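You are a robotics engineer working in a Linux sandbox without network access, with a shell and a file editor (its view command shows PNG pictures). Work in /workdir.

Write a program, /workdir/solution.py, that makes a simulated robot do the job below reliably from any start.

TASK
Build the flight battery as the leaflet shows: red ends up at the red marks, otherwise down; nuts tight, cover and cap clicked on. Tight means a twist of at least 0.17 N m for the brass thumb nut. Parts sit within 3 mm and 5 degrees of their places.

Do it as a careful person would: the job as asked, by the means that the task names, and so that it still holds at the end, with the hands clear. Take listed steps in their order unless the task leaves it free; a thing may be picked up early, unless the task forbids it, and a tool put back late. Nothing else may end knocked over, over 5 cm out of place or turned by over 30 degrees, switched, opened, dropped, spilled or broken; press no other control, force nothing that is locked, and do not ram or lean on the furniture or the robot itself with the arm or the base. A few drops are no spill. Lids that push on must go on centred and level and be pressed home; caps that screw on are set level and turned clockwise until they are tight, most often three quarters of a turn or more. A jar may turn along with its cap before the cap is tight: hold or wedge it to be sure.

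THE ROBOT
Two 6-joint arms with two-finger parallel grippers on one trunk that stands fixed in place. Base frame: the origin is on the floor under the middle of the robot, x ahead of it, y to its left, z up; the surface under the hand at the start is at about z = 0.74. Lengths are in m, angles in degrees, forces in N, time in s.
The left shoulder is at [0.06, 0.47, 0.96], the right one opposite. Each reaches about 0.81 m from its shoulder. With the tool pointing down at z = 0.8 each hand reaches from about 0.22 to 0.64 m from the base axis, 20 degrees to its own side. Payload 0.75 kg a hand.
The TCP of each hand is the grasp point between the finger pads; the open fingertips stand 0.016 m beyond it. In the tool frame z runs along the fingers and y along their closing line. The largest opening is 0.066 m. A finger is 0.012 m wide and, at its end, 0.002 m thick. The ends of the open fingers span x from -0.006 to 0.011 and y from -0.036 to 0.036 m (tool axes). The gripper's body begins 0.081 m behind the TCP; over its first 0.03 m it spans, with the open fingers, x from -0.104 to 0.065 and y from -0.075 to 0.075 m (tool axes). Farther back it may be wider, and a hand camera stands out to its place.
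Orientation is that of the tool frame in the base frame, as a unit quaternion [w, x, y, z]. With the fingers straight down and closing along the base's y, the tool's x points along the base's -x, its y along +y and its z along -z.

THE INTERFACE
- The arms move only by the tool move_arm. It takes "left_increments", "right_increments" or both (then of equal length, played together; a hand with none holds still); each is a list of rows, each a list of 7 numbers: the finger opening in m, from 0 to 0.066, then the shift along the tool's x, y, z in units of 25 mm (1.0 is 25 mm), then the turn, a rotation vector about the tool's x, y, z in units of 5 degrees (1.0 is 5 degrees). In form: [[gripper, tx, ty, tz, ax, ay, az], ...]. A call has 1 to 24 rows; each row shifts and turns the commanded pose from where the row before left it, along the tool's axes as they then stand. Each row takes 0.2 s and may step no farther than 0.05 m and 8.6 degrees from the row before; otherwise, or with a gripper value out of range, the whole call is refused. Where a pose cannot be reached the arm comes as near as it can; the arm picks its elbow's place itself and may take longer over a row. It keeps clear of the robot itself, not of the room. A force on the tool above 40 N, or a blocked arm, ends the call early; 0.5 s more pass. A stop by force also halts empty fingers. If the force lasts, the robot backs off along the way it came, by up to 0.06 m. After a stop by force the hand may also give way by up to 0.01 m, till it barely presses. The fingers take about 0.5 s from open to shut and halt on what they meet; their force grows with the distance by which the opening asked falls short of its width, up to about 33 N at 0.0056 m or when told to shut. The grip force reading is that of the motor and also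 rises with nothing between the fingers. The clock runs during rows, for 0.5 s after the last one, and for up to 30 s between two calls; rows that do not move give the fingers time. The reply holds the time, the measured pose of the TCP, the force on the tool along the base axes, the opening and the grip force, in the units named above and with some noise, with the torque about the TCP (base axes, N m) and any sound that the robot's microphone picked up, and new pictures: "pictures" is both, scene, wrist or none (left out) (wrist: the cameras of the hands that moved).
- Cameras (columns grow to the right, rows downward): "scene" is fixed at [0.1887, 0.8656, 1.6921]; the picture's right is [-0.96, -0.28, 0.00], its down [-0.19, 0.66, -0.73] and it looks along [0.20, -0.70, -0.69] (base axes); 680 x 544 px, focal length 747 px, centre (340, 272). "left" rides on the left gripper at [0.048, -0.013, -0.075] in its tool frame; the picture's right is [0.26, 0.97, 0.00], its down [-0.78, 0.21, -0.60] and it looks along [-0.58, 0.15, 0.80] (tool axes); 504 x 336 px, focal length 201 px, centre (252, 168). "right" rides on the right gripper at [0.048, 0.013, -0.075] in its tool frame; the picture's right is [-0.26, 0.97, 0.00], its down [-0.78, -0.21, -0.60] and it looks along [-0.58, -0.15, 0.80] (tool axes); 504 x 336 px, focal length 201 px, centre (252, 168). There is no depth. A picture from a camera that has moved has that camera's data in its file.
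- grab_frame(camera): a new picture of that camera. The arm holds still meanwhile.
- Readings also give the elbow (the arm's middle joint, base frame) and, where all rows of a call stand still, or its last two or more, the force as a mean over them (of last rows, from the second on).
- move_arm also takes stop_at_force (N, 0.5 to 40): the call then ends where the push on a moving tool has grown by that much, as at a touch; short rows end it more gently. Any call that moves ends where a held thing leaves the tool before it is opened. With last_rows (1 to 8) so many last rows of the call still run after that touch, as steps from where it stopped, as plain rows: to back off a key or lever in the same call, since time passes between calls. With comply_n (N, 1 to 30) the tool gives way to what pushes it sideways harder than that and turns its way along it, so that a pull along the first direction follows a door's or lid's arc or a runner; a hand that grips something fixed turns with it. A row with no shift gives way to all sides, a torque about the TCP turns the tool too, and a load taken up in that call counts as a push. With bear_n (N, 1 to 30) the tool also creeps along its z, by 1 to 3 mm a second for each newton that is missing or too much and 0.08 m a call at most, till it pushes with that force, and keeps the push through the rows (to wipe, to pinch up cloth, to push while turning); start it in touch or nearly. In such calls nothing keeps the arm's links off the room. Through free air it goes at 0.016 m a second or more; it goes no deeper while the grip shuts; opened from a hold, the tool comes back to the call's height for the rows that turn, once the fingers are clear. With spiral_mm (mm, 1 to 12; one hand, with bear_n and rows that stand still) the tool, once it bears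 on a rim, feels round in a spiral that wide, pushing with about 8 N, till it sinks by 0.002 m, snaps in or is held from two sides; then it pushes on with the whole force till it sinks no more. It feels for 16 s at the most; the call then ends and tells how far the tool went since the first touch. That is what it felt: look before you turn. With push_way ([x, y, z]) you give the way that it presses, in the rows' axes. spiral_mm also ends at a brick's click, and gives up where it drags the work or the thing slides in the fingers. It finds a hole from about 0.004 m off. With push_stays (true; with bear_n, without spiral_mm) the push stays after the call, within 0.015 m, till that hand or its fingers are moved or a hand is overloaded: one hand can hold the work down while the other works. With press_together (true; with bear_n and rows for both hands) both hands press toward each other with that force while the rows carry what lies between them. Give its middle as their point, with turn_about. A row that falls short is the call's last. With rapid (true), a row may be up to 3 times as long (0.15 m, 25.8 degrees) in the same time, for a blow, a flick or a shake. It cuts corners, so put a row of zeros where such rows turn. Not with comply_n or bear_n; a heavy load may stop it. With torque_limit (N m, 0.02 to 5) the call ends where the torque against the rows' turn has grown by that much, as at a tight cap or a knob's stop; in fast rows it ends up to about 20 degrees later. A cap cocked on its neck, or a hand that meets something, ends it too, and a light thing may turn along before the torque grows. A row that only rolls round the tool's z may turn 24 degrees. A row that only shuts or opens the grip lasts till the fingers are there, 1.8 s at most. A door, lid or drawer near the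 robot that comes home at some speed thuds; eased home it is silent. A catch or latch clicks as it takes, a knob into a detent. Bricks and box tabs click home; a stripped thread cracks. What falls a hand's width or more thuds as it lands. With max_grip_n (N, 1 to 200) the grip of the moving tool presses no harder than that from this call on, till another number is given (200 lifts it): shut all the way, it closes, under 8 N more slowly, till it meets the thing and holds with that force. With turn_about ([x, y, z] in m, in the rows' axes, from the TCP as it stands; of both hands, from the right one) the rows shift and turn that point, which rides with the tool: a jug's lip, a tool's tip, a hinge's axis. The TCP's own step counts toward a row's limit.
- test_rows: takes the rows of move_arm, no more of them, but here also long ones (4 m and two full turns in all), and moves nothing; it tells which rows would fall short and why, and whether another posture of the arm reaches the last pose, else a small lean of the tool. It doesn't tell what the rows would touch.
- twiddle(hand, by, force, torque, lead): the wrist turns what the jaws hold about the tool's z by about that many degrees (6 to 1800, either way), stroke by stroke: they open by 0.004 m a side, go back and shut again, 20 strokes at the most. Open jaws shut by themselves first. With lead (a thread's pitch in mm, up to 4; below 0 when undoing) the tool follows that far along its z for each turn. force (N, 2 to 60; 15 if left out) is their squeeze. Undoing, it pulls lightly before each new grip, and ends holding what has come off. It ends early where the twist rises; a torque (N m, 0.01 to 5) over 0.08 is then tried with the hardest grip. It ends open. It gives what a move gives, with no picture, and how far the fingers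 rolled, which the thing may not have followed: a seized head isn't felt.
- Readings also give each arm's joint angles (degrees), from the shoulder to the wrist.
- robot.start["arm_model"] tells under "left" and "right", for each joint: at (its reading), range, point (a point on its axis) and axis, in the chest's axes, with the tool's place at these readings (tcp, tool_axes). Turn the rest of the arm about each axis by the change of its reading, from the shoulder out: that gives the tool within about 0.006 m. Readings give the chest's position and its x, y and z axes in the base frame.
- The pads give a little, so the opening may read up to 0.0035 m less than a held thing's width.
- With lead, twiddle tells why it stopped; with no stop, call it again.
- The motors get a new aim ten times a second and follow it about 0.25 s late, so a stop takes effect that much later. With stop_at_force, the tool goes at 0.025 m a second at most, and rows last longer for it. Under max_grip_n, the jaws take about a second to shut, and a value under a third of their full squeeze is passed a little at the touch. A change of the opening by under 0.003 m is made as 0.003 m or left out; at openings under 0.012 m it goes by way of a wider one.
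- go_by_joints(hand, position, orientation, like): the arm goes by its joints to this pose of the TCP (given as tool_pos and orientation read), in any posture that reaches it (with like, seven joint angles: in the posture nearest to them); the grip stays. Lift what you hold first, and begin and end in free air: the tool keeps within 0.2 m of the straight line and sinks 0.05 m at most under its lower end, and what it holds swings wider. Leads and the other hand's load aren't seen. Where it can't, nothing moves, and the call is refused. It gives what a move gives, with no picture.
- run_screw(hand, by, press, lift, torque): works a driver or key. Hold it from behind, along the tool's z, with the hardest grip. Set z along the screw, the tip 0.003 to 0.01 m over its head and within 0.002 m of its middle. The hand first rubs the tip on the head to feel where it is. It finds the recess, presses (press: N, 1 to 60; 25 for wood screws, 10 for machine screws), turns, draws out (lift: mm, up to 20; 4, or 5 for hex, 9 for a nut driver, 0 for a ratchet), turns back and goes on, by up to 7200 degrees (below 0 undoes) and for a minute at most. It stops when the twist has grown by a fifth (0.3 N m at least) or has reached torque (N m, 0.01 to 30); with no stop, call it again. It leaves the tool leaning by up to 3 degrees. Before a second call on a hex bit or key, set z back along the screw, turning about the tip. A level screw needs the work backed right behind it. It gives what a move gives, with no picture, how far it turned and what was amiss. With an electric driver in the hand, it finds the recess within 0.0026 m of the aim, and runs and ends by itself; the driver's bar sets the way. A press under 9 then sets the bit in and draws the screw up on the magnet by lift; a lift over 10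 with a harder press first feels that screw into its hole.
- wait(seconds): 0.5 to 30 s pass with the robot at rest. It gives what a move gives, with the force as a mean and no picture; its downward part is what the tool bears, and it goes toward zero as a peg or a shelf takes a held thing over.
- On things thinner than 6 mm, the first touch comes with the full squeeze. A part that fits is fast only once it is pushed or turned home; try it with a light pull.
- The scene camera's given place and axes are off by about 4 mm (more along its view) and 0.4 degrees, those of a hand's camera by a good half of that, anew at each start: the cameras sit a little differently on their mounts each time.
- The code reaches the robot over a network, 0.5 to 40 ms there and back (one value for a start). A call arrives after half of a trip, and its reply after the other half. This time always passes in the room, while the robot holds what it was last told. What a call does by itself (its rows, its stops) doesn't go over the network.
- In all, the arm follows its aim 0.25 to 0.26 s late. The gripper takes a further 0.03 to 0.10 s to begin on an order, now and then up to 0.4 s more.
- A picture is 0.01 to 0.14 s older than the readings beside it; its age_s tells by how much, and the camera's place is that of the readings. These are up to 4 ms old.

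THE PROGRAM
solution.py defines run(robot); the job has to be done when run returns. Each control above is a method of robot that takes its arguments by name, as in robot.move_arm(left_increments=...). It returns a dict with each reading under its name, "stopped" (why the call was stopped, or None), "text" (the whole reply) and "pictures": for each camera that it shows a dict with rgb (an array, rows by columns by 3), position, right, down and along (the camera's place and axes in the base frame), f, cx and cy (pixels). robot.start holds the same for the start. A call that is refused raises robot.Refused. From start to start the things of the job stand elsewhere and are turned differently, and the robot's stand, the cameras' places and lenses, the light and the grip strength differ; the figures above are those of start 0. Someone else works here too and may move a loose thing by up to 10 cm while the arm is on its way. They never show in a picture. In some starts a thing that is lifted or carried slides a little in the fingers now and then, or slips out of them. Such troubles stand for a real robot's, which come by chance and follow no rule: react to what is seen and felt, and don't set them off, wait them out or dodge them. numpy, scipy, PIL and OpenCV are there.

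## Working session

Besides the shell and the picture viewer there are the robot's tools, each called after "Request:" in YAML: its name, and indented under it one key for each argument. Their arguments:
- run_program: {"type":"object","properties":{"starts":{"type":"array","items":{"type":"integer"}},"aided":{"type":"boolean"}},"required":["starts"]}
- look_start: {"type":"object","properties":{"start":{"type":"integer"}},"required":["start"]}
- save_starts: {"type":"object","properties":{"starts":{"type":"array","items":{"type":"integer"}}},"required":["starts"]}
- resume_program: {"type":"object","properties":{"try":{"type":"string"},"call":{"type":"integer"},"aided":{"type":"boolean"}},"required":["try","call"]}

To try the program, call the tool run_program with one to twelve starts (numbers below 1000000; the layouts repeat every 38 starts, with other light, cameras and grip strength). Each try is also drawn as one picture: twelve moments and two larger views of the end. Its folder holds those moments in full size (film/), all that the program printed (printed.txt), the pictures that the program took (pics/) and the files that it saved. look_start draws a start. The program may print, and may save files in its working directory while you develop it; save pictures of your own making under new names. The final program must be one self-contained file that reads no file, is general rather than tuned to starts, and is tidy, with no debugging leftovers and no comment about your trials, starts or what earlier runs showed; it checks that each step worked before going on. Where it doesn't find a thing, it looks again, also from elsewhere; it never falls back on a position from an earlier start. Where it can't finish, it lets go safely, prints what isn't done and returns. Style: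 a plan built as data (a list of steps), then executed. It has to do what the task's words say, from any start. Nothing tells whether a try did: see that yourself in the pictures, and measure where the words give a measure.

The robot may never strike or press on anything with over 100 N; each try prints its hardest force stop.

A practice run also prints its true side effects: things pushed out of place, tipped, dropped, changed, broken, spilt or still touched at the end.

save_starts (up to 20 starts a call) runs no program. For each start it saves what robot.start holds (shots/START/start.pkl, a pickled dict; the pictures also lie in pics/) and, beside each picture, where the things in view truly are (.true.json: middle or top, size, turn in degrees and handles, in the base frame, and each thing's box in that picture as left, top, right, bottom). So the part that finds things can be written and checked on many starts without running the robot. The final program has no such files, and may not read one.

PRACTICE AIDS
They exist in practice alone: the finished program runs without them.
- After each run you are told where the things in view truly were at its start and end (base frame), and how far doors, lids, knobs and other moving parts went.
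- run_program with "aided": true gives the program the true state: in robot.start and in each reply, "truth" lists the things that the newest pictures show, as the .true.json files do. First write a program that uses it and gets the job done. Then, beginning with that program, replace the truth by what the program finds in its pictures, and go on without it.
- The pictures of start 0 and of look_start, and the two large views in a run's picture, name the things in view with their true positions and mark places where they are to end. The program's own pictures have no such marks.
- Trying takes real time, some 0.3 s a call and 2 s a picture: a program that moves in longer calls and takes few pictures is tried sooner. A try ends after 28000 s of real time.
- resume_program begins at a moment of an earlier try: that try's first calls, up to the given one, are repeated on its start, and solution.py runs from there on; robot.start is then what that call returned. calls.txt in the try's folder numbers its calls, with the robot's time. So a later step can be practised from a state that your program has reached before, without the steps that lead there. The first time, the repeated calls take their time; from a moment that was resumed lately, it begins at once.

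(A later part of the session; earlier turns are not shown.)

```bash
cd /workdir && cat src/e_world.py src/f_motion.py
```

```text
# ------------------------------------------------------- what is known so far

class Thing:
    """A part: its pose in the base frame or, while it is held, in the axes of that hand."""

    def __init__(self, kind, T):
        self.kind, self.shape, self.rest, self.hand, self.taken = kind, SHAPES[kind], T, None, None
        self.placed = self.clicked = False

    @property
    def T(self):
        return self.rest if self.hand is None else self.hand.T @ self.rest

    def become(self, kind):
        self.kind, self.shape = kind, SHAPES[kind]

    def correct(self, twist):
        self.rest = nudged(self.rest, twist)

    def motion(self, size):
        """How its pose depends on the unknowns, as a twist about the origin."""
        M = np.zeros((6, size)) if self.hand is None else self.hand.motion(size)
        M[:, self.rows] = twist_at(self.T[:3, 3], np.eye(3) if self.hand is None else self.hand.T[:3, :3])
        return M


class World:
    """The things and the arms' errors, kept in one Kalman filter that the pictures feed."""
    PICTURE_DOUBT = np.diag(spread(0.12, 0.08) ** 2)

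    def __init__(self, arms):
        self.arms, self.things, self.members, self.last_seen = arms, [], [], {}
        self.P, self.leaflet = np.zeros((0, 0)), []
        for arm in arms:
            self.enrol(arm, arm.DOUBT)

    def enrol(self, member, doubt):
        member.rows = slice(len(self.P), len(self.P) + len(doubt))
        self.P = np.pad(self.P, (0, len(doubt)))
        self.P[member.rows, member.rows] = np.diag(doubt ** 2)
        self.members.append(member)

    def add(self, kind, T, doubt):
        thing = Thing(kind, T)
        self.enrol(thing, doubt)
        self.things.append(thing)
        return thing

    def forget(self, thing):
        """Drops a thing that is no longer where it was; its last place tells where to look for it."""
        self.last_seen[family(thing.kind)] = np.r_[thing.T[:2, 3], TABLE]
        self.things.remove(thing)
        if thing.hand:
            thing.hand.held = None

    def loosen(self, thing, doubt, point=None):
        """Adds doubt to a thing's pose; the turn is about a point in the frame that it rests in."""
        B = twist_at(np.zeros(3) if point is None else point - thing.rest[:3, 3])
        self.P[thing.rows, thing.rows] += B @ np.diag(doubt ** 2) @ B.T

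    def put(self, thing, T, doubt, hand=None, point=None):
        """Starts a thing's pose afresh, at rest or in a hand."""
        thing.rest, thing.hand = T, hand
        self.P[thing.rows, :] = self.P[:, thing.rows] = 0
        self.loosen(thing, doubt, point)

    def drift(self, arm, distance):
        """The part of an arm's error that depends on its posture fades and renews as it moves."""
        keep = np.exp(-distance / 150.0)
        rows = slice(arm.rows.stop - 6, arm.rows.stop)
        self.P[rows, :] *= keep
        self.P[:, rows] *= keep
        self.P[rows, rows] += np.diag(arm.DOUBT[-6:] ** 2 * (1 - keep ** 2))
        arm.correct(np.r_[np.zeros(12), (keep - 1) * arm.error[12:]])

    def of(self, kind):
        return [t for t in self.things if t.kind.startswith(kind)]

    @property
    def base(self):
        return self.of("base")[0]

    @property
    def middle(self):
        """The y of the table's middle, where the base stands."""
        return self.base.T[1, 3] if self.things else 0.0

    def headroom(self, body):
        """Room under a body, down to the table or, beyond its sides, to the things on the next tables."""
        _, y, z = apply(body.T, body.shape.points).T
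        return (z - np.where(np.abs(y - self.middle) > TABLE_SIDE + 36, TABLE + 46, TABLE - 4)).min()

    def bodies(self, *without):
        return [b for b in self.things + self.arms + self.leaflet if b not in without]

    def view(self, arm, picture):
        view = View(picture)
        view.arm, view.T = arm, arm.camera
        arm.gain = view.balance(self.bodies(), arm.gain)
        return view

    def relative(self, view, body):
        """How the pose of a body, as the camera has it, depends on the unknowns; and its covariance."""
        size = len(self.P)
        A = twist_at(-body.T[:3, 3]) @ (body.motion(size) - view.arm.camera_motion(size))
        return A, A @ self.P @ A.T + self.PICTURE_DOUBT

    def match(self, view, body, S, start=None):
        """Fits a body to a picture. Gives the share of its edges that show, the doubt that is left, and that fit."""
        others = self.bodies(body)
        starts = [view.search(body, others, S)[1], body.T] if start is None else [start]
        probes = [Body(body.kind, body.shape, T) for T in starts]
        return max(((*view.refine(probe, others, body.T, S), probe) for probe in probes), key=lambda fit: fit[0] or 0)

    def mind_cover(self, view):
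        """Forgets the loose cover, which the hands have to pass, if a picture shows that it has been moved."""
        for cover in self.of("cover"):
            near = 60 < norm(cover.T[:2, 3] - self.base.T[:2, 3]) and norm(cover.T[:3, 3] - view.eye) < 430
            if near and not cover.hand and view.bare(cover, self.bodies(cover)) > 0.55:
                if (self.match(view, cover, self.relative(view, cover)[1])[0] or 1) < 0.48:
                    print("COVER FORGOTTEN", len(LOG))  # dev
                    self.forget(cover)

    def sight(self, view, body, least=0.6, start=None):
        """Fits a body to a picture; if enough of its edges show, all estimates learn from that.

        Gives True then, False if the body is not where it should be, None if it is out of sight.
        """
        view.T = view.arm.camera
        A, S = self.relative(view, body)
        share, after, probe = self.match(view, body, S, start)
        view.share = share  # dev
        if share is None:
            return None
        twist, seen = twist_between(body.T, probe.T), inverse(view.T) @ probe.T
        view.surprise = twist @ np.linalg.solve(S, twist)  # dev
        if share < least or twist @ np.linalg.solve(S, twist) > 45:
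            return False
        gain = np.linalg.solve(S, A @ self.P).T
        for _ in range(2):
            left = twist_between(body.T, view.arm.camera @ seen) - self.PICTURE_DOUBT @ np.linalg.solve(S, twist)
            for member in self.members:
                member.correct(gain[member.rows] @ left)
        self.P -= gain @ (S - after) @ gain.T
        self.P = (self.P + self.P.T) / 2
        view.T = view.arm.camera
        return True

    def spot(self, view, kind, bounds, shape):
        """Bodies of this kind that a picture shows on the table, apart from the known things; each with its stance."""
        look, others = LOOKS[kind], self.bodies()
        rough = 12.0 if kind == "cell" else max(4.0, 0.14 * shape.radius)
        S = np.diag(spread((rough, rough, 0.3 * rough), (1.2, 1.2, 5 if len(look.yaws) > 1 else 2)) ** 2)
        for (x, y), stance in itertools.product(view.blobs(look, others, bounds)[:8], STANCES.get(kind, [np.eye(4)])):
            guesses = [Body(kind, shape, flat(x, y, TABLE, yaw) @ stance) for yaw in look.yaws]
            if max(view.bare(guess, others) for guess in guesses[::3]) < look.bare - 0.05:
                continue
            T = max((view.search(guess, others, S) for guess in guesses), key=lambda found: found[0])[1]
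            probes = [Body(kind, shape, T @ flat(0, along)) for along in REPEATS.get(kind, [0])]
            shares = [view.refine(probe, others, probe.T, S)[0] or 0 for probe in probes]
            share, probe = max(shares), probes[np.argmax(shares)]
            view.last = share, view.bare(probe, others), view.likeness(probe, others)  # dev
            if share > 0.62 and view.bare(probe, others) > look.bare and view.likeness(probe, others) > look.likeness:
                if kind not in ("nut", "cap") or round_kind(view, probe, others) == kind:
                    yield probe, stance
                    others = self.bodies()

    def find_leaflet(self, view):
        """The leaflet stands behind the base. It is given a wide berth till a picture shows just where."""
        T = flat(*apply(self.base.T, (235, 0, 0))[:2], TABLE)
        probe, others = Body("leaflet", leaflet_shape(0, 0), T), self.bodies(*self.leaflet)
        S = np.diag(spread((8, 40, 1), (0.5, 0.5, 2.5)) ** 2)
        probe.T = view.search(probe, others, S)[1]
        share, after = view.refine(probe, others, T, S)
        if (share or 0) > 0.85 and after[1, 1] < 6:
            self.leaflet = [Body("leaflet", leaflet_shape(8, 12), probe.T)]
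        self.leaflet = self.leaflet or [Body("leaflet", leaflet_shape(60, 18), T)]

    def adopt(self, view, probe, stance):
        """Makes a spotted body a known thing."""
        foot = probe.T @ inverse(stance)
        T = flat(*foot[:2, 3], TABLE, yaw_of(foot)) @ stance
        thing = self.add(probe.kind, T, spread((30, 30, 0.5 if probe.kind == "base" else 0.2), (0.1, 0.1, 10)))
        thing.shape = probe.shape
        if not self.sight(view, thing, start=probe.T):
            self.things.remove(thing)


def family(kind):
    return kind.split(",")[0]


def round_kind(view, body, others):
    """Tells a nut, with its dark bore, from the cap; None if the picture is too coarse for that."""
    seen, _, points = view.surface(Body("cap", SHAPES["cap"], body.T), others)
    off, top = norm(points[:, :2], axis=1), points[:, 2] > 13.9
    middle, ring = seen[top & (off < 3)].sum(1), seen[top & (off > 6.5) & (off < 10)].sum(1)
    across = view.f * 6.6 * (view.eye[2] - body.T[2, 3]) / norm(view.eye - body.T[:3, 3]) ** 2
    if len(middle) < 3 or len(ring) < 20 or across < 3:
        return None
    depth = middle.min() / np.median(ring)
    view.depth = depth, across  # dev
    return "nut" if depth < 0.8 else "cap" if depth > 0.88 else None


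# -------------------------------------------------------------------- motion

class Trouble(Exception):
    """A step did not go as planned."""


def line(arm, start, goal, pace):
    """Joint readings along a straight move of the tool, in steps of pace millimetres."""
    twist = twist_between(start, goal)
    count = int(max(norm(twist[:3]) / pace, deg(norm(twist[3:])) / min(pace, 6))) + 1
    return [arm.joints_for(nudged(start, twist * k / count)) for k in range(1, count + 1)]


def sweep(start, goal):
    """Joint readings along an even move of all joints."""
    count = int(max(np.abs(goal - start) / rad([2.5, 2.5, 3, 7, 6, 8]))) + 1
    return list(np.linspace(start, goal, count + 1)[1:])


def rows_between(arm, start, end):
    """Rows for move_arm that lead from one joint command to another, each within the limits of a row."""
    step = inverse(arm.chain(start)[0]) @ arm.chain(end)[0]
    shift, angle = step[:3, 3] / 25, deg(turn_of(step[:3, :3])) / 5
    if norm(shift) < 1.7 and norm(angle) < 1.6:
        return [np.r_[arm.asked / 1000, shift.round(9), angle.round(9)]]
    return rows_between(arm, start, (start + end) / 2) + rows_between(arm, (start + end) / 2, end)


def ease(arm, T):
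    """How comfortably an arm reaches a pose: 1 at ease, below 0 not at all."""
    q = arm.joints_for(T)
    return min(1.0, (arm.spare(q) - 2) / 13, (deg(q[2]) - 24) / 20, (deg(q[4]) - 12) / 15, (165 - abs(deg(q[3]))) / 50)


class Mover:
    """Moves the arms by the estimate of where they truly are."""

    def __init__(self, robot):
        self.robot = robot
        self.left, self.right = self.arms = [Arm(side, robot.start) for side in ("left", "right")]
        self.world = World(self.arms)

    def other(self, arm):
        return self.right if arm is self.left else self.left

    def call(self, control, **arguments):
        reply = getattr(self.robot, control)(**arguments)
        for arm in self.arms:
            before = arm.T
            arm.read(reply)
            twist = twist_between(before, arm.T)
            self.world.drift(arm, 0.5 + norm(twist[:3]) + 150 * norm(twist[3:]))
        self.note("HEARD", reply.get("heard"), reply["stopped"], only=reply.get("heard") or reply["stopped"])
        return reply

    def command(self, arm, aims, rest=1, **options):
        """Plays joint commands as rows. Gives the last reply."""
        aims = [arm.aim] + aims + [([arm.aim] + aims)[-1]] * rest
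        rows, arm.aim = [row for start, end in zip(aims, aims[1:]) for row in rows_between(arm, start, end)], aims[-1]
        for part in np.array_split(rows, (len(rows) + 23) // 24):
            reply = self.call("move_arm", **{arm.side + "_increments": part.tolist()}, **options)
            arm.stale += 1
            if "out of reach" in reply["text"]:
                reply["stopped"] = f"the {arm.side} hand falls short"
            if reply["stopped"]:
                arm.aim, arm.stale = arm.neutral(arm.q)[0], np.inf
                break
        if arm.held and arm.opening < 6:
            thing = arm.held
            self.world.forget(thing)
            raise Trouble(f"the {thing.kind} slipped out of the fingers")
        return reply

    def relax(self, arm):
        """Sets the command anew, to where the arm stands at rest; for free air only."""
        aim = arm.neutral(arm.q)[0]
        T = arm.chain(aim)[0]
        x, y, z, w = Rotation.from_matrix(T[:3, :3]).as_quat()
        like = np.insert(deg(arm.q) * np.array([-arm.sign, 1, 1, -arm.sign, 1, -arm.sign]), 2, 0)
        with contextlib.suppress(self.robot.Refused):
            self.call("go_by_joints", hand=arm.side, position=(T[:3, 3] / 1000).tolist(), orientation=[w, x, y, z],
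                      like=like.tolist())
            arm.aim, arm.stale = aim, 0

    def follow(self, arm, path, **options):
        """Takes the joints through these readings; each command leads its joint by that joint's friction."""
        aims, aim, anchor = [], arm.aim, arm.q
        for q in path:
            still, play = arm.neutral(q)
            moves = np.abs(q - anchor) > 0.12 * play
            aim = np.where(moves, still + np.sign(q - anchor) * play, aim)
            anchor = np.where(moves, q, anchor)
            aims.append(aim)
        return self.command(arm, aims, **options)

    def jog(self, arm, change):
        """Moves joints by small angles, taking up whatever play they have left in that direction."""
        still, play = arm.neutral(arm.q)
        way = np.sign(change)
        taken = np.clip(0.75 * play - way * (arm.aim - still), 0, 1.5 * play)
        return self.command(arm, [arm.aim + way * taken + change * share for share in (0.5, 1)])

    def glide(self, arm, goal, pace=8.0, **options):
        reply = self.follow(arm, line(arm, arm.T, goal, pace), **options)
        if reply["stopped"] and not options:
            raise Trouble(reply["stopped"])
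        return reply

    def settle(self, arm, goal, point, allowed, above=False, tries=4):
        """Trims the tool's pose with the lightest joints that will do. Tells whether it got there.

        The errors that are allowed are those at a point (tool axes). With above, the tool stays
        over the goal, such that a move of the shoulder alone will take it there.
        """
        for attempt in range(tries + 1):
            here = apply(arm.T, point)
            error = np.r_[apply(goal, point) - here, twist_between(arm.T, goal)[3:]]
            J = full = arm.jacobian(here)
            self.note("settle", attempt, error[2], end=" ")
            if above:
                error, J = error - J[:, 1] * error[2] / J[2, 1], J - np.outer(J[:, 1], J[2] / J[2, 1])
            self.note(np.r_[error[:3], deg(error[3:])])
            error, J = error / allowed, J / allowed[:, None]
            if np.abs(error).max() < 1 or attempt == tries or arm.strain > 20:
                return np.abs(error).max() < 1
            for joints in ([3, 4, 5], [2, 3, 4, 5], [0, 3, 4, 5], [0, 2, 3, 4, 5], [0, 1, 2, 3, 4, 5]):
                change = np.zeros(6)
                change[joints] = np.linalg.lstsq(J[:, joints], error, rcond=1e-6)[0]
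                if np.abs(error - J @ change).max() < 0.7:
                    break
            if above:
                change[1] = -(full[2] @ change) / full[2, 1] * (abs(full[2] @ change) > 4)
            self.jog(arm, change * min(0.85, rad(6) / np.abs(change).max()))

    def dip(self, arm, drop, pace=3.0, **options):
        """Lowers (or raises) the tool by the shoulder alone, which leaves the other joints as they are trimmed."""
        angle = -drop / arm.jacobian(arm.T[:3, 3])[2, 1]
        steps = np.linspace(0, angle, int(abs(drop) / pace) + 2)[1:]
        return self.follow(arm, [arm.q + np.eye(6)[1] * step for step in steps], **options)

    def press(self, arm, newtons):
        """Pushes straight down with the fingertips, harder and harder till it clicks. Tells whether it did."""
        rest, clicked = arm.aim, False
        give = -arm.jacobian(apply(arm.T, PAD))[2] / 1000 / STIFFNESS
        for force in np.linspace(0, newtons, 6)[1:]:
            reply = self.command(arm, list(np.linspace(arm.aim, rest + force * give, 4)[1:]))
            self.note("press", force, arm.T[:3, 3], arm.force, deg(arm.q - rest), {k: v for k, v in reply.items() if not k.startswith(('left', 'right', 'chest', 'time', 'text', 'pic', 'truth'))}, [x for x in reply['text'].split('\n') if not x.startswith(('left', 'right', 'chest', 'time'))])
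            clicked = any(sound in reply.get("heard", "") for sound in ("snap", "click"))
            if clicked or reply["stopped"]:
                break
        self.command(arm, list(np.linspace(arm.aim, arm.neutral(arm.q)[0], 5)[1:]))
        return clicked

    def set_grip(self, arm, opening, **options):
        arm.asked = float(np.clip(opening, 0, 66))
        return self.command(arm, [], rest=2, **options)

    def room(self, arm, T, opening=None, without=(), enough=15.0):
        """Room around the hand, and what it holds, if the tool stood at T."""
        shape = arm.shape if opening is None else hand_shape(round(opening))
        bodies = [Body("hand", shape, T)] + arm.load_at(T)
        others = self.world.bodies(arm, arm.held, *without)
        return min(min(clearance(b, others, enough), self.world.headroom(b)) for b in bodies)

    def raised(self, arm, T, height):
        """T, swung up about the shoulder till the hand and its load are over this height."""
        low = min(map(lowest, [Body("hand", arm.shape, T)] + arm.load_at(T)))
        out = apply(T, (0, 0, -HAND)) - arm.shoulder
        up = out[2] + max(height - low, 0)
        reach = min(norm(out[:2]), np.sqrt(max(max(norm(out), 585) ** 2 - up ** 2, 1e4)))
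        return shifted(T, np.r_[unit(out[:2]) * reach, up] - out)

    def route(self, arm, goal, narrowest=11.0):
        """Joint readings that lead up, over the things in the way and down to a pose; None if there are none.

        The ways up and down keep the narrowest room, or else as much as their ends have.
        """
        def free(path, start, need):
            halves = [(a + b) / 2 for a, b in zip([start] + path, path)]
            return all(self.room(arm, arm.tool_at(q), enough=20) >= need for q in path[::-1] + halves)

        def within(path):
            return list(np.clip(path, LOWEST + rad(1.5), HIGHEST - rad(1.5)))

        if arm.spare(arm.joints_for(goal)) < -2:
            return None
        rooms, routes = [min(self.room(arm, T, enough=22) - 1.5, narrowest) for T in (arm.T, goal)], []
        for height, tuck in itertools.product((0, 785, 815, 845, 867, 885, 915, 960), (0, 1)):
            ends = [self.raised(arm, T, height) for T in (arm.T, goal)]
            first, last = within([arm.joints_for(T) for T in ends])
            middle = (first + last) / 2 + tuck * rad([0, -16, 26, 0, -8, 0])
            legs = (line(arm, arm.T, ends[0], 22), sweep(first, middle) + sweep(middle, last),
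                    line(arm, ends[1], goal, 18))
            routes.append((sum(map(len, legs)) + 6 * tuck, first, last, [within(leg) for leg in legs]))
        for margin in (18, 11):
            for _, first, last, (up, over, down) in sorted(routes, key=lambda route: route[0]):
                if free([first] + over, first, margin) and free(up, arm.q, rooms[0]) and free(down, last, rooms[1]):
                    return up + over + down
        return None

    def travel(self, arm, goal, aside=True):
        """Goes to a pose through free air. With aside, the other hand is sent off if it is in the way."""
        if arm.stale > 20 and self.room(arm, arm.T) > 8:
            self.relax(arm)
        path = None if self.crowded(arm, [goal]) else self.route(arm, goal)
        if path is None and aside:
            self.park(self.other(arm))
            path = self.route(arm, goal) or self.route(arm, goal, 5.0)
        if path is None:
            raise Trouble(f"no free way for the {arm.side} hand")
        reply = self.follow(arm, path)
        if reply["stopped"]:
            raise Trouble(reply["stopped"])

    def crowded(self, arm, poses):
        """Whether the other hand is too near at any of these poses."""
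        return any(clearance(Body("hand", arm.shape, T), [self.other(arm)], 20) < 20 for T in poses)

    def park(self, arm):
        home = pose((330, 330 * arm.sign, 980), leaning(-27 * arm.sign, 5))
        if norm(twist_between(arm.T, home)[:3]) > 40:
            self.travel(arm, home, aside=False)
```

```bash
cd /workdir && cat src/g_look.py
```

```text
# ------------------------------------------------------------------- looking

NEEDED = {"base": 1, "rack": 1, "cell": 8, "cover": 1, "board": 1, "frame": 1, "link": 4, "nut": 2, "cap": 1}
LOOSE = ("cover", "board", "frame", "link", "nut", "cap")
TALL = ("base", "rack", "cell", "cover", "leaflet")


def bearing(arm, point):
    return deg(np.arctan2(point[1] - arm.shoulder[1], point[0] - arm.shoulder[0]))


def aimed(arm, point, distance, axes, ahead=20.0):
    """Tool pose with these axes whose camera has the point at this distance, clear of the fingers."""
    eye = arm.lens[:3, 3]
    return pose(point - axes @ (eye + unit(np.array([ahead, 0, 30]) - eye) * distance), axes)


class Watcher(Mover):
    """Takes pictures and finds the parts."""

    def picture(self, arm):
        shot = self.robot.grab_frame(camera=arm.side)["pictures"][arm.side]
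        arm.view = self.world.view(arm, shot)
        return arm.view

    def behold(self, arm, point, distance, roll=0.0, floor=0.0):
        """Brings a hand's camera to where it looks down on a point, and takes a picture."""
        self.open(arm)
        options = []
        for lean, swing, more in itertools.product((0, 10, 20, 30, 40), (0, -20, 20), (0, 40, 80)):
            T = aimed(arm, point, distance + more, leaning(bearing(arm, point) + swing, lean, roll))
            if ease(arm, T) > 0.2 and T[2, 3] > floor:
                options.append((lean / 10 + abs(swing) / 15 + more / 25 - 2 * ease(arm, T), T))
        for _, T in sorted(options, key=lambda option: option[0]):
            if self.room(arm, T, without=[self.other(arm)], enough=25) >= 25:
                self.travel(arm, T)
                return self.picture(arm)
        raise Trouble("no place to look from")

    def scan(self, view):
        """Learns from the known things in a picture and adds the missing ones that it shows."""
        world = self.world
        for thing in list(world.things):
            others = world.bodies(thing)
            bare = view.bare(thing, others) if norm(thing.T[:3, 3] - view.eye) < 430 else 0
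            if bare > 0.5 and world.sight(view, thing, 0.7) is False:
                if bare > 0.85 and thing.kind in LOOSE and not thing.placed and view.likeness(thing, others) < 0.4:
                    self.note("forget", thing.kind, thing.T[:3, 3])
                    world.forget(thing)
        world.mind_cover(view)
        for kind in self.missing():
            bounds = (270, 800), (world.middle - TABLE_SIDE - 10, world.middle + TABLE_SIDE + 10)
            if kind == "base" or world.of("cell" if kind == "cell" else "base"):
                shape = rack_shape(SLOTS) if kind == "rack" else SHAPES[kind]
                for probe, stance in world.spot(view, kind, bounds, shape):
                    if kind in self.missing() and norm(probe.T[:3, 3] - view.eye) < 430:
                        world.adopt(view, probe, stance)
        self.name_cells(view)
        if world.things:
            world.find_leaflet(view)

    def missing(self):
        return [kind for kind, count in NEEDED.items() if len(self.world.of(kind)) < count]

    def begin(self):
        """Finds the fingers in each hand's picture, and the base with each hand."""
        for arm in self.arms:
            arm.view = self.world.view(arm, self.robot.start["pictures"][arm.side])
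            self.world.sight(arm.view, arm)
            arm.blind = cv2.dilate(arm.view.silhouette([arm]), np.ones((31, 31), np.uint8))
        for arm in self.arms[::-1]:
            self.park(self.other(arm))
            for x, y in ((570, -20), (520, 50), (600, -90)):
                self.scan(self.behold(arm, np.array([x, y, TABLE]), 250, 0, 895))
                if self.world.things:
                    break
        if not self.world.things:
            raise Trouble("the base is not found")

    def read_marks(self):
        """Finds the holes of the base that have a red mark."""
        world, base, red = self.world, self.world.base, {}
        for distance, roll in ((190, 0), (210, 30), (210, -30), (240, 60), (240, -60)):
            view = self.behold(self.right, apply(base.T, BLOCK_TOP * Z), distance, roll, 870)
            for x, y in HOLES if world.sight(view, base, 0.5) else ():
                points = apply(base.T, [(np.sign(x) * 26.5, y + along, BLOCK_TOP + 0.3) for along in range(-5, 6)])
                pixels = view.project(points)
                shown = view.inside(pixels) & view.open_to(points, world.bodies(), 2)
                shown[shown] = self.right.blind[tuple(pixels[shown].astype(int).T[::-1])] == 0
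                if shown.sum() > 4:
                    colour = np.median(view.sample(pixels[shown]), axis=0)
                    red[x, y] = colour[0] > 1.4 * colour[1]
                    self.note("mark", x, y, colour)
            if len(red) == len(HOLES) and sum(red.values()) == len(HOLES) / 2:
                self.marked = [hole for hole in HOLES if red[hole]]
                base.shape = base_shape(self.marked)
                return
        raise Trouble("the red marks cannot be made out")

    def stands(self, arm):
        """Poses from which a hand can look the table over."""
        places = itertools.product(range(300, 760, 45), range(-480, 481, 60), (860, 900))
        poses = [pose(p, leaning(bearing(arm, p), lean, roll)) for p in places
                 for lean, roll in itertools.product((0, 18, 36), (-60, -30, 0, 30, 60)) if arm.sign * p[1] > -70]
        return [T for T in poses if ease(arm, T) > 0.3]

    def shown(self, arm, T, points, screens=()):
        """Which points a hand at T has in its picture, near enough to make a small part out."""
        view = copy.copy(arm.view)
        view.T = T @ arm.lens
        way, pixels = points - view.eye, view.project(points)
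        shown = view.inside(pixels, 25) & (-way[:, 2] > 0.0026 * (way ** 2).sum(1))
        shown[shown] = arm.blind[tuple(pixels[shown].astype(int).T[::-1])] == 0
        shown[shown] = view.open_to(points[shown], screens)
        return shown

    def search(self, kinds, near=None):
        """Looks, the most promising view first, till these kinds of parts are found. Tells whether they are."""
        across = self.world.middle + np.arange(-TABLE_SIDE, TABLE_SIDE, 18)
        points = np.array(list(itertools.product(range(320, 770, 18), across, [TABLE + 6])))
        chance = np.ones(len(points)) if near is None else 0.02 + np.exp(-0.5 * (norm(points - near, axis=1) / 70) ** 2)
        stands = [(arm, T, self.shown(arm, T, points)) for arm in self.arms for T in self.stands(arm)]
        for _ in range(26):
            if not set(kinds) & set(self.missing()):
                return True
            screens = [b for b in self.world.bodies() if b.kind.startswith(TALL)]
            for body in screens:
                chance[np.min([s.distance(apply(inverse(body.T), points)) for s in body.shape.solids], axis=0) < 15] = 0
            stands.sort(key=lambda stand: -chance @ stand[2])
            stands[:150] = [(arm, T, self.shown(arm, T, points, screens)) for arm, T, _ in stands[:150]]
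            for arm, T, shown in sorted(stands[:150], key=lambda stand: -chance @ stand[2]):
                floor = 850 if {"rack", "cover"}.isdisjoint(self.missing()) else 890
                if T[2, 3] > floor and self.room(arm, T, without=[self.other(arm)], enough=25) >= 25:
                    break
            chance[shown] *= 0.2
            with contextlib.suppress(Trouble):
                self.open(arm)
                self.make_way(arm)
                self.travel(arm, T)
                self.scan(self.picture(arm))
                self.note("look", arm.side, T[:3, 3], shown.sum(), self.missing())
        return not set(kinds) & set(self.missing())

    def open(self, arm):
        if arm.asked < 66 and not arm.held:
            self.set_grip(arm, 66)

    def make_way(self, arm):
        if self.other(arm).sign * self.other(arm).T[1, 3] < 150:
            self.park(self.other(arm))

    def end_up(self, view, cell):
        """The kind of a standing cell by the colour of its upper end, or None if the picture leaves that open."""
        seen, _, points = view.surface(cell, self.world.bodies(cell))
        band = seen[(points[:, 2] > 60) & (norm(points[:, :2], axis=1) > 6)]
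        red, teal = np.sum(band[:, 0] > 1.5 * band[:, 1]), np.sum(band[:, 1] > 1.2 * band[:, 0])
        self.note("ends", len(band), red, teal)
        if len(band) > 15 and red > 0.45 * len(band):
            return "cell, red up"
        return "cell, red down" if len(band) > 15 and red < 0.12 * len(band) and teal > 0.25 * len(band) else None

    def name_cells(self, view):
        """Tells new cells apart by their upper ends. One that lies flat counts as of the kind that is short."""
        world = self.world
        for cell in [t for t in world.things if t.kind == "cell"]:
            kind = self.end_up(view, cell)
            if kind and tilt_of(cell.T) > 45 and len(world.of(kind)) >= len(HOLES) / 2:
                kind = "cell, red down" if kind == "cell, red up" else "cell, red up"
                world.put(cell, cell.T @ pose(70 * Z, about(0, np.pi)), spread((2, 2, 0.2), (0.1, 0.1, 3)))
            cell.become(kind or "cell")
            if not (kind and world.sight(view, cell, 0.5)):
                world.things.remove(cell)
            self.note(cell.kind, view.share)

    def find_cells(self):
        """Looks for the missing cells in the slots of the rack."""
        world = self.world
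        for attempt, roll in enumerate((0, 30, -30, 60, -60)):
            self.find("rack")
            rack = world.of("rack")[0]
            view = self.behold(self.left, rack.T[:3, 3] + 40 * Z, 190 + 10 * attempt, roll, 860)
            if world.sight(view, rack, 0.6 if world.of("cell") else 0.67):
                rack.shape = SHAPES["rack"]
                for T in (rack.T @ flat(x, y, 6) for x, y in SLOTS):
                    if all(norm((cell.T - T)[:2, 3]) > 15 for cell in world.of("cell")):
                        world.add("cell", T, spread((1.5, 1.5, 0.5), (0.5, 0.5, 1)))
                self.name_cells(view)
            elif not world.of("cell"):
                world.forget(rack)
                self.scan(view)
            if "cell" not in self.missing():
                return

    def find(self, kind):
        """Looks for the parts of a kind that are missing, first where one was last seen."""
        if kind == "cell" and kind in self.missing():
            self.find_cells()
        if kind in self.missing():
            self.search([kind], self.world.last_seen.get(kind))
        if not self.world.of(kind):
            raise Trouble(f"no {kind} is found")

    def post(self, observer, body, support, hands):
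        """Puts the idle hand's camera where it sees a body over its support, out of the working hand's way.

        The first of the hands is the working one as it holds that body; the others are further poses of it.
        """
        self.open(observer)
        worker = self.other(observer)
        point = apply(body.T, body.shape.middle * (1, 1, 0))
        others = self.world.bodies(*self.arms, worker.held)
        across = unit(point - apply(hands[0].T, worker.lens[:3, 3]))
        azimuth = bearing(observer, point)
        stands = [(-ahead / 100, aimed(observer, point, distance, leaning(azimuth + swing, lean), ahead))
                  for swing, lean, ahead, distance in itertools.product(
                      range(-60, 61, 20), range(15, 66, 10), (27, -15, -45), (160, 190, 220, 260, 310))]
        options = []
        for cost, T in stands + [(-1.5, observer.T)]:
            ray = point - apply(T, observer.lens[:3, 3])
            if ease(observer, T) > 0.25 and -0.78 < unit(ray)[2] < -0.2:
                options.append((cost + norm(ray) / 60 + 3 * (unit(ray) @ across) ** 2 - ease(observer, T), T))
        view = copy.copy(observer.view)
        for least, (_, T) in itertools.product((0.6, 0.3), sorted(options, key=lambda option: option[0])):
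            hand = Body("hand", observer.shape, T)
            view.T = T @ observer.lens
            if (lowest(hand) > TABLE + 35 and clearance(hand, hands + others, 22) >= 22
                    and view.bare(body, others + [hand, hands[0]]) > least
                    and view.bare(support, [hand, hands[0], body]) > least - 0.15):
                self.note("post", T[:3, 3], view.eye, view.bare(body, others + [hand, hands[0]]), view.bare(support, [hand, hands[0], body]))
                with contextlib.suppress(Trouble):
                    return None if T is observer.T else self.travel(observer, T, aside=False)
        self.park(observer)
```

```bash
cd /workdir && cat src/h_hand.py
```

```text
# ------------------------------------------------------ taking and placing

# Where a part is gripped: the places along its length (best first), the height of the fingertips, its width there,
# the opening on the way in, and the bearings that the tool may have in the part's axes.
Grip = collections.namedtuple("Grip", "places tip width opening bearings")
ANY = range(-180, 180, 12)
GRIPS = {
    "cell": Grip([0], 55, 21, 36, ANY),
    "frame": Grip([63], 6, 16, 30, ANY),
    "link": Grip([0], 6, 11.8, 27, (0, 180)),
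    "board": Grip([0], 13.5, 18, 32, ANY),
    "nut": Grip([0], 5, 25, 40, ANY),
    "cover": Grip([-20, -30, -45, -60], 58, 58, 66, (90,)),
    "cap": Grip([0], 4, 24.5, 40, ANY),
}
FAIR, RETREAT = 0.06, 32.0
ROUND = ("cell", "nut", "cap")
LEANS = (*range(10, 51, 5), 53, 55, 57, 59)


def holding(y, tip, azimuth, lean, skew=0.0, short=0.0):
    """Pose of the tool in the axes of a part, with the fingertips at this place and height, or short of it."""
    R = leaning(azimuth, lean) @ about(0, rad(skew))
    pads = np.array([0, y, tip + 6 * np.sin(rad(lean)) + 4 * np.cos(rad(lean))]) - short * about(2, rad(azimuth)) @ X
    return pose(pads - R @ PAD, R)


class Handler(Watcher):
    """Takes parts up and brings them over their places."""

    def merit(self, arm, T, opening, rise, *ignored):
        """How good a pose of the tool is for gripping or letting go: below 0 it will not do."""
        comfort = min(ease(arm, T), ease(arm, shifted(T, rise * Z)))
        if comfort < 0:
            return comfort - 1
        room = self.room(arm, T, opening, (*ignored, self.other(arm)), 6.0)
        return min(comfort, (room - 0.5) / 5) + 0.2 * comfort - 0.1 * abs(arm.joints_for(T)[3])

    def plan(self, arm, thing, start, target, rise):
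        """The merit of the grip that suits both ends best, the tool in the part's axes, and the part at its target."""
        grip, options = GRIPS[family(thing.kind)], []
        bare, hand = [Body(thing.kind, thing.shape, np.eye(4))], hand_shape(grip.opening)
        for y, lean in itertools.product(grip.places, LEANS):
            holds = [holding(y, grip.tip, azimuth, lean) for azimuth in grip.bearings]
            puts = [self.merit(arm, target @ G, grip.width + 7, rise, thing) for G in holds]
            if max(puts) < 0:
                continue
            takes = [self.merit(arm, start @ G, grip.opening, 35, thing) for G in holds]
            k = np.argmax(takes if family(thing.kind) in ROUND else np.minimum(takes, puts))
            j = np.argmax(puts) if family(thing.kind) in ROUND else k
            if clearance(Body("hand", hand, holds[k]), bare) > 1:
                merit, cost = min(takes[k], puts[j]), lean / 100 + abs(y - grip.places[0]) / 35
                options.append((merit + 0.3 * (takes[k] + puts[j]) - cost + 9 * (merit > FAIR), merit,
                                holds[k], target @ holds[j] @ inverse(holds[k])))
        return max(options, key=lambda option: option[0], default=(0, -1, None, None))[1:]

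    def confirm(self, arm, thing):
        """Makes sure by a new picture that a part still lies where it was seen."""
        view = self.picture(arm)
        for size in (2, 6, 0):
            if self.world.sight(view, thing, 0.55) is not False:
                break
            self.world.loosen(thing, spread((size, size, size / 3), (0.05, 0.05, size)))
        else:
            self.note("gone", thing.kind, arm.view.share, arm.view.surprise)
            self.world.forget(thing)
            raise Trouble(f"the {thing.kind} is not where it was")
        if family(thing.kind) == "cell" and self.end_up(view, thing) not in (thing.kind, None):
            thing.become(self.end_up(view, thing))
            raise Trouble("the cell stands the other way up")
        self.world.mind_cover(view)
        if "cover" in self.missing():
            raise Trouble("the cover is not where it was")

    def straddle(self, arm, thing, hold):
        """Lowers the open fingers round a part where the pictures show it."""
        def goal(rise):
            return shifted(thing.T @ hold, rise * Z)

        top = apply(thing.T, thing.shape.points)[:, 2].max() - lowest(Body("hand", arm.shape, goal(0))) + 2
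        if self.crowded(arm, [goal(0), goal(top + 30)]):
            self.park(self.other(arm))
        self.travel(arm, goal(top + 20))
        self.world.loosen(thing, spread((2, 2, 0.1), (0.05, 0.05, 3)))
        self.confirm(arm, thing)
        self.note("seen", arm.view.share, thing.T[:3, 3])
        for _ in range(3):
            self.glide(arm, goal(top + 6))
            self.confirm(arm, thing)
            self.settle(arm, goal(top - 4), PAD, spread((1.4, 1.4, 1), 3), above=True)
            self.dip(arm, (arm.T - goal(max(top - 9, 1)))[2, 3])
            self.note("dipped", (arm.T - goal(top))[:3, 3])
            if (arm.T - goal(max(top - 4, 4)))[2, 3] < 0:
                self.glide(arm, goal(0), 4)
                self.settle(arm, goal(0), PAD, spread((1.4, 1.4, 2), 3))
                if (arm.T - goal(0))[2, 3] < 4:
                    return
        self.glide(arm, goal(top + 20))
        raise Trouble(f"the fingers do not get round the {thing.kind}")

    def take(self, arm, thing, hold, lift=25.0):
        """Grips a part and lifts it."""
        grip = GRIPS[family(thing.kind)]
        self.set_grip(arm, grip.opening)
        self.straddle(arm, thing, hold)
        self.world.sight(self.picture(arm), thing)
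        self.note("at grip", arm.view.share, twist_between(thing.T @ hold, arm.T))
        self.set_grip(arm, 0)
        self.note("shut", arm.opening, twist_between(thing.T @ hold, arm.T))
        if not -4.5 < arm.opening - grip.width < 3:
            self.set_grip(arm, grip.opening)
            self.glide(arm, shifted(arm.T, 30 * Z), 6)
            self.world.forget(thing)
            raise Trouble(f"the fingers missed the {thing.kind}")
        self.attach(arm, thing, apply(hold, PAD))
        self.glide(arm, shifted(arm.T, lift * Z), 6)

    def attach(self, arm, thing, spot):
        """The shut fingers centre a spot of a part between them, and square the part up."""
        T = inverse(arm.T) @ thing.T
        point = apply(T, spot)
        if GRIPS[family(thing.kind)].bearings is ANY:
            twist = np.cross(T[:3, 2], unit(T[:3, 2] * (1, 0, 1)))
        else:
            face = max(T[:3, :2].T, key=lambda axis: abs(axis[1]))
            twist = np.cross(face, Y) * np.sign(face[1])
        T = pose(point * (1, 0, 1), turn(twist)) @ pose(-point) @ T
        self.world.put(thing, T, spread((0.8, 0.5, 0.8), 1.5 + deg(np.abs(twist)) / 2), arm, point)
        arm.held, thing.taken = thing, T

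    def watch(self, arm, marks, slide=0.0):
        """Finds the held part, which may have slid in the fingers, and the things that it is to fit."""
        world, thing = self.world, arm.held
        views = [self.picture(eye) for eye in (arm, self.other(arm))]
        for view, mark in itertools.product(views, marks):
            world.sight(view, mark)
            self.note("watch", view.arm.side, mark.kind, view.share, end="; ")
        for size in (slide, 2.5, 5):
            world.loosen(thing, spread((0.3 + size, 0.3, 0.3 + size), (0.6, 0.6 + 2 * size, 0.6)), PAD)
            before = thing.rest  # dev
            seen = [world.sight(view, thing, 0.55) for view in views]
            self.note(thing.kind, size, seen, *[v.share for v in views], twist_between(before, thing.rest)[:3], deg(twist_between(before, thing.rest)[3:]))
            if any(seen):
                return
        raise Trouble(f"the {thing.kind} is not seen in the hand")

    def hover(self, arm, entry, point, marks, allowed):
        """Lines the held part up just over entry(), where it enters its place. Tells whether it got there."""
        thing = arm.held

        def goal():
            T = entry() @ inverse(thing.rest)
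            if deg(norm(twist_between(thing.taken, thing.rest)[3:])) > (20 if ease(arm, T) > 0.05 else 5):
                raise Trouble(f"the {thing.kind} has turned in the fingers")
            return T

        self.watch(arm, marks, 1.0)
        height = (apply(thing.T, point) - apply(entry(), point))[2]
        if height > 14 or deg(norm(twist_between(arm.T, goal())[3:])) > 6:
            rises = np.linspace(max(height - 11, 0), 0, 4)[1:]
            self.follow(arm, [arm.over(shifted(goal(), rise * Z), 11) for rise in rises])
            self.watch(arm, marks)
        self.settle(arm, goal(), apply(thing.rest, point), allowed, above=True)
        return (arm.T - goal())[2, 3] < 20

    def stir(self, arm, point, middle, radius, swing=0.0):
        """Takes a point of the tool round a level spiral with the wrist joints alone, and then to its middle.

        Meanwhile the tool swings to and fro about the upright by up to swing degrees.
        """
        here = apply(arm.T, point)
        J = arm.jacobian(here)[[0, 1, 5], 3:]
        angles = np.linspace(0, 4 * np.pi, 15)[1:]
        size = radius * np.minimum(1, 0.3 + angles / angles[-1])
        path = np.c_[size * np.cos(angles), size * np.sin(angles), rad(swing) * np.sin(angles / 2)]
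        changes = np.linalg.solve(J, (np.vstack([path, 0 * Z]) + (middle - here) * (1, 1, 0)).T).T
        return self.command(arm, [arm.aim + np.r_[0, 0, 0, change] for change in changes])

    def feel(self, arm, entry, point, depth, swing=0.0):
        """Lowers the held part lightly, and stirs it till its point has sunk that deep.

        Gives the number of tries that this took, or 0 if it has not sunk.
        """
        thing = arm.held

        def height():
            return (apply(thing.T, point) - apply(entry(), point))[2]

        self.dip(arm, height() + depth + 2.5)
        for tries, radius in enumerate((1.5, 2.5, 3.5, 0), 1):
            self.note("feel", apply(inverse(entry()) @ thing.T, point) - point, deg(twist_between(entry(), thing.T)[3:]))
            if height() < -depth:
                return tries
            if radius:
                self.stir(arm, apply(thing.rest, point), apply(entry(), point), radius / (1 + swing), swing * radius)
        return 0

    def insert(self, arm, entry, release, fit, marks):
        """Gets the held part into its place and down to release(); where it sticks, it is lifted and lined up anew."""
        thing, lead = arm.held, fit.points[0]

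        def off():
            return apply(thing.T, fit.points) - apply(entry(), fit.points)

        for _ in range(8):
            if not self.hover(arm, entry, lead, marks, fit.allowed):
                for rise in (off()[0, 2] + 6, 24):
                    self.glide(arm, shifted(entry() @ inverse(thing.rest), fit.aside + rise * Z), 4)
                continue
            tries = 1
            for stage in fit.stages:
                tries = tries and tries * self.feel(arm, entry, lead, *stage)
            if tries > 1 or tries and len(fit.points) > 1:
                self.watch(arm, marks, 1.0)
            self.note("depths", tries, off().ravel())
            sunk = tries and off()[:, 2].max() < min(0.5 * off()[0, 2], -0.5)
            if not sunk or norm(off()[:, :2], axis=1).max() > 5:
                self.dip(arm, off()[0, 2] - 12)
            elif self.lower(arm, release()) < 3.2:
                return
            else:
                self.glide(arm, shifted(arm.T, (12 - off()[0, 2]) * Z), 4)
        raise Trouble(f"the {thing.kind} does not go into its place")

    def lower(self, arm, target):
        """Takes the held part down to a pose in short steps, as far as it goes freely. Gives the height left."""
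        thing, stirred = arm.held, False
        goal = target @ inverse(thing.rest)
        for _ in range(16):
            left = (arm.T - goal)[2, 3]
            if left < 1.2:
                break
            self.glide(arm, shifted(goal, max(left - 8, -1) * Z), 3)
            self.note("lower", apply(inverse(target), arm.held.T[:3, 3]), deg(twist_between(target, arm.held.T)[3:]))
            if left - (arm.T - goal)[2, 3] < 1:
                if stirred or (arm.T - goal)[2, 3] < 3:
                    break
                stirred = self.stir(arm, thing.rest[:3, 3], target[:3, 3], 2.0, 1.0)
        return (arm.T - goal)[2, 3]

    def let_go(self, arm, T, doubt):
        """Opens the fingers, and draws them up and away from the part, which is then taken to lie at T."""
        thing, arm.held = arm.held, None
        grip = GRIPS[family(thing.kind)]
        self.set_grip(arm, grip.width + 9)
        self.world.put(thing, T, doubt)
        self.glide(arm, shifted(arm.T, RETREAT * Z), 6)

    def free_spots(self, arm, thing, hold):
        """Poses on the table, the nearest first, at which a hand can leave a part well clear of the others."""
        others, yaw = self.world.bodies(thing, *self.arms), yaw_of(thing.T)
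        turns = range(-180, 180, 30) if family(thing.kind) in ROUND else (0, -15, 15, -35, 35)
        places = itertools.product(range(370, 620, 30), range(-360, 331, 30))
        for x, y in sorted(places, key=lambda place: norm(place - thing.T[:2, 3])):
            for T in (flat(x, y, TABLE, yaw + more) for more in turns):
                if (ease(arm, T @ hold) > 0.4 and clearance(Body(thing.kind, thing.shape, T), others, 30) >= 30
                        and self.merit(arm, T @ hold, GRIPS[family(thing.kind)].opening, 35, thing) > 0.4):
                    yield T
                    if family(thing.kind) in ROUND:
                        break

    def set_down(self, arm, spot, height=20.0):
        """Leaves the held part on the table."""
        self.travel(arm, shifted(spot, height * Z) @ inverse(arm.held.rest))
        self.lower(arm, spot)
        self.let_go(arm, spot, spread((4, 4, 0.2), (0.1, 0.1, 6)))

    def unload(self, arm):
        """Leaves the held part anywhere on the table: as it sits in the fingers now, or else as it was taken."""
        thing = arm.held
        self.glide(arm, self.raised(arm, arm.T, 880), stop_at_force=35)
        for rest in (thing.rest, thing.taken):
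            thing.rest = rest
            for spot in itertools.islice(self.free_spots(arm, thing, inverse(rest)), 4):
                with contextlib.suppress(Trouble):
                    self.set_down(arm, spot)
                if not arm.held:
                    return
        raise Trouble(f"there is no place to leave the {thing.kind}")

    def any_grip(self, thing, *ignored):
        """The merit, the hand and the hold of the best grip that either hand has on a part where it lies."""
        grip = GRIPS[family(thing.kind)]
        skews = range(-15, 16, 3) if thing.kind == "cover" else [0]
        shorts = (0, 4) if thing.kind in ("nut", "cap") else [0]
        options = []
        for arm, azimuth, lean, skew, short in itertools.product(self.arms, grip.bearings, LEANS, skews, shorts):
            if grip.bearings is ANY:
                azimuth += bearing(arm, thing.T[:3, 3]) - yaw_of(thing.T)
            hold = holding(grip.places[-1], grip.tip, azimuth, lean, skew, short)
            merit = self.merit(arm, thing.T @ hold, grip.opening, 35, thing, *ignored)
            options.append((merit, arm, hold, (abs(skew) + short) / 10 + lean / 100))
        return max(options, key=lambda option: min(option[0], 0.5) + (9 - option[3]) * (option[0] > 0.2))[:3]

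    def shift(self, thing, suits):
        """Moves a part to the nearest free spot on the table that suits."""
        merit, arm, hold = self.any_grip(thing)
        self.note("fetch", thing.kind, arm.side, merit)
        spot = next(filter(suits, itertools.islice(self.free_spots(arm, thing, hold), 120)), None)
        if spot is None or merit < 0:
            raise Trouble(f"no grip suits the {thing.kind}")
        self.note("to", spot[:3, 3], yaw_of(spot))
        self.take(arm, thing, hold, 8)
        self.watch(arm, [], 1.0)
        self.set_down(arm, spot, 8)

    def uncover(self, thing):
        """Moves aside the loose part that keeps the hands from this one."""
        loose = [t for t in self.world.things if t.kind in LOOSE and not t.placed and t is not thing]
        for other in sorted(loose, key=lambda t: clearance(t, [thing], 200))[:3]:
            merit, _, hold = self.any_grip(thing, other)
            if merit > FAIR and self.any_grip(other)[0] > FAIR:
                hands = [Body("hand", hand_shape(66), shifted(thing.T @ hold, z * Z)) for z in (0, 50)]
                return self.shift(other, lambda spot: clearance(Body(other.kind, other.shape, spot), hands, 25) >= 25)
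```

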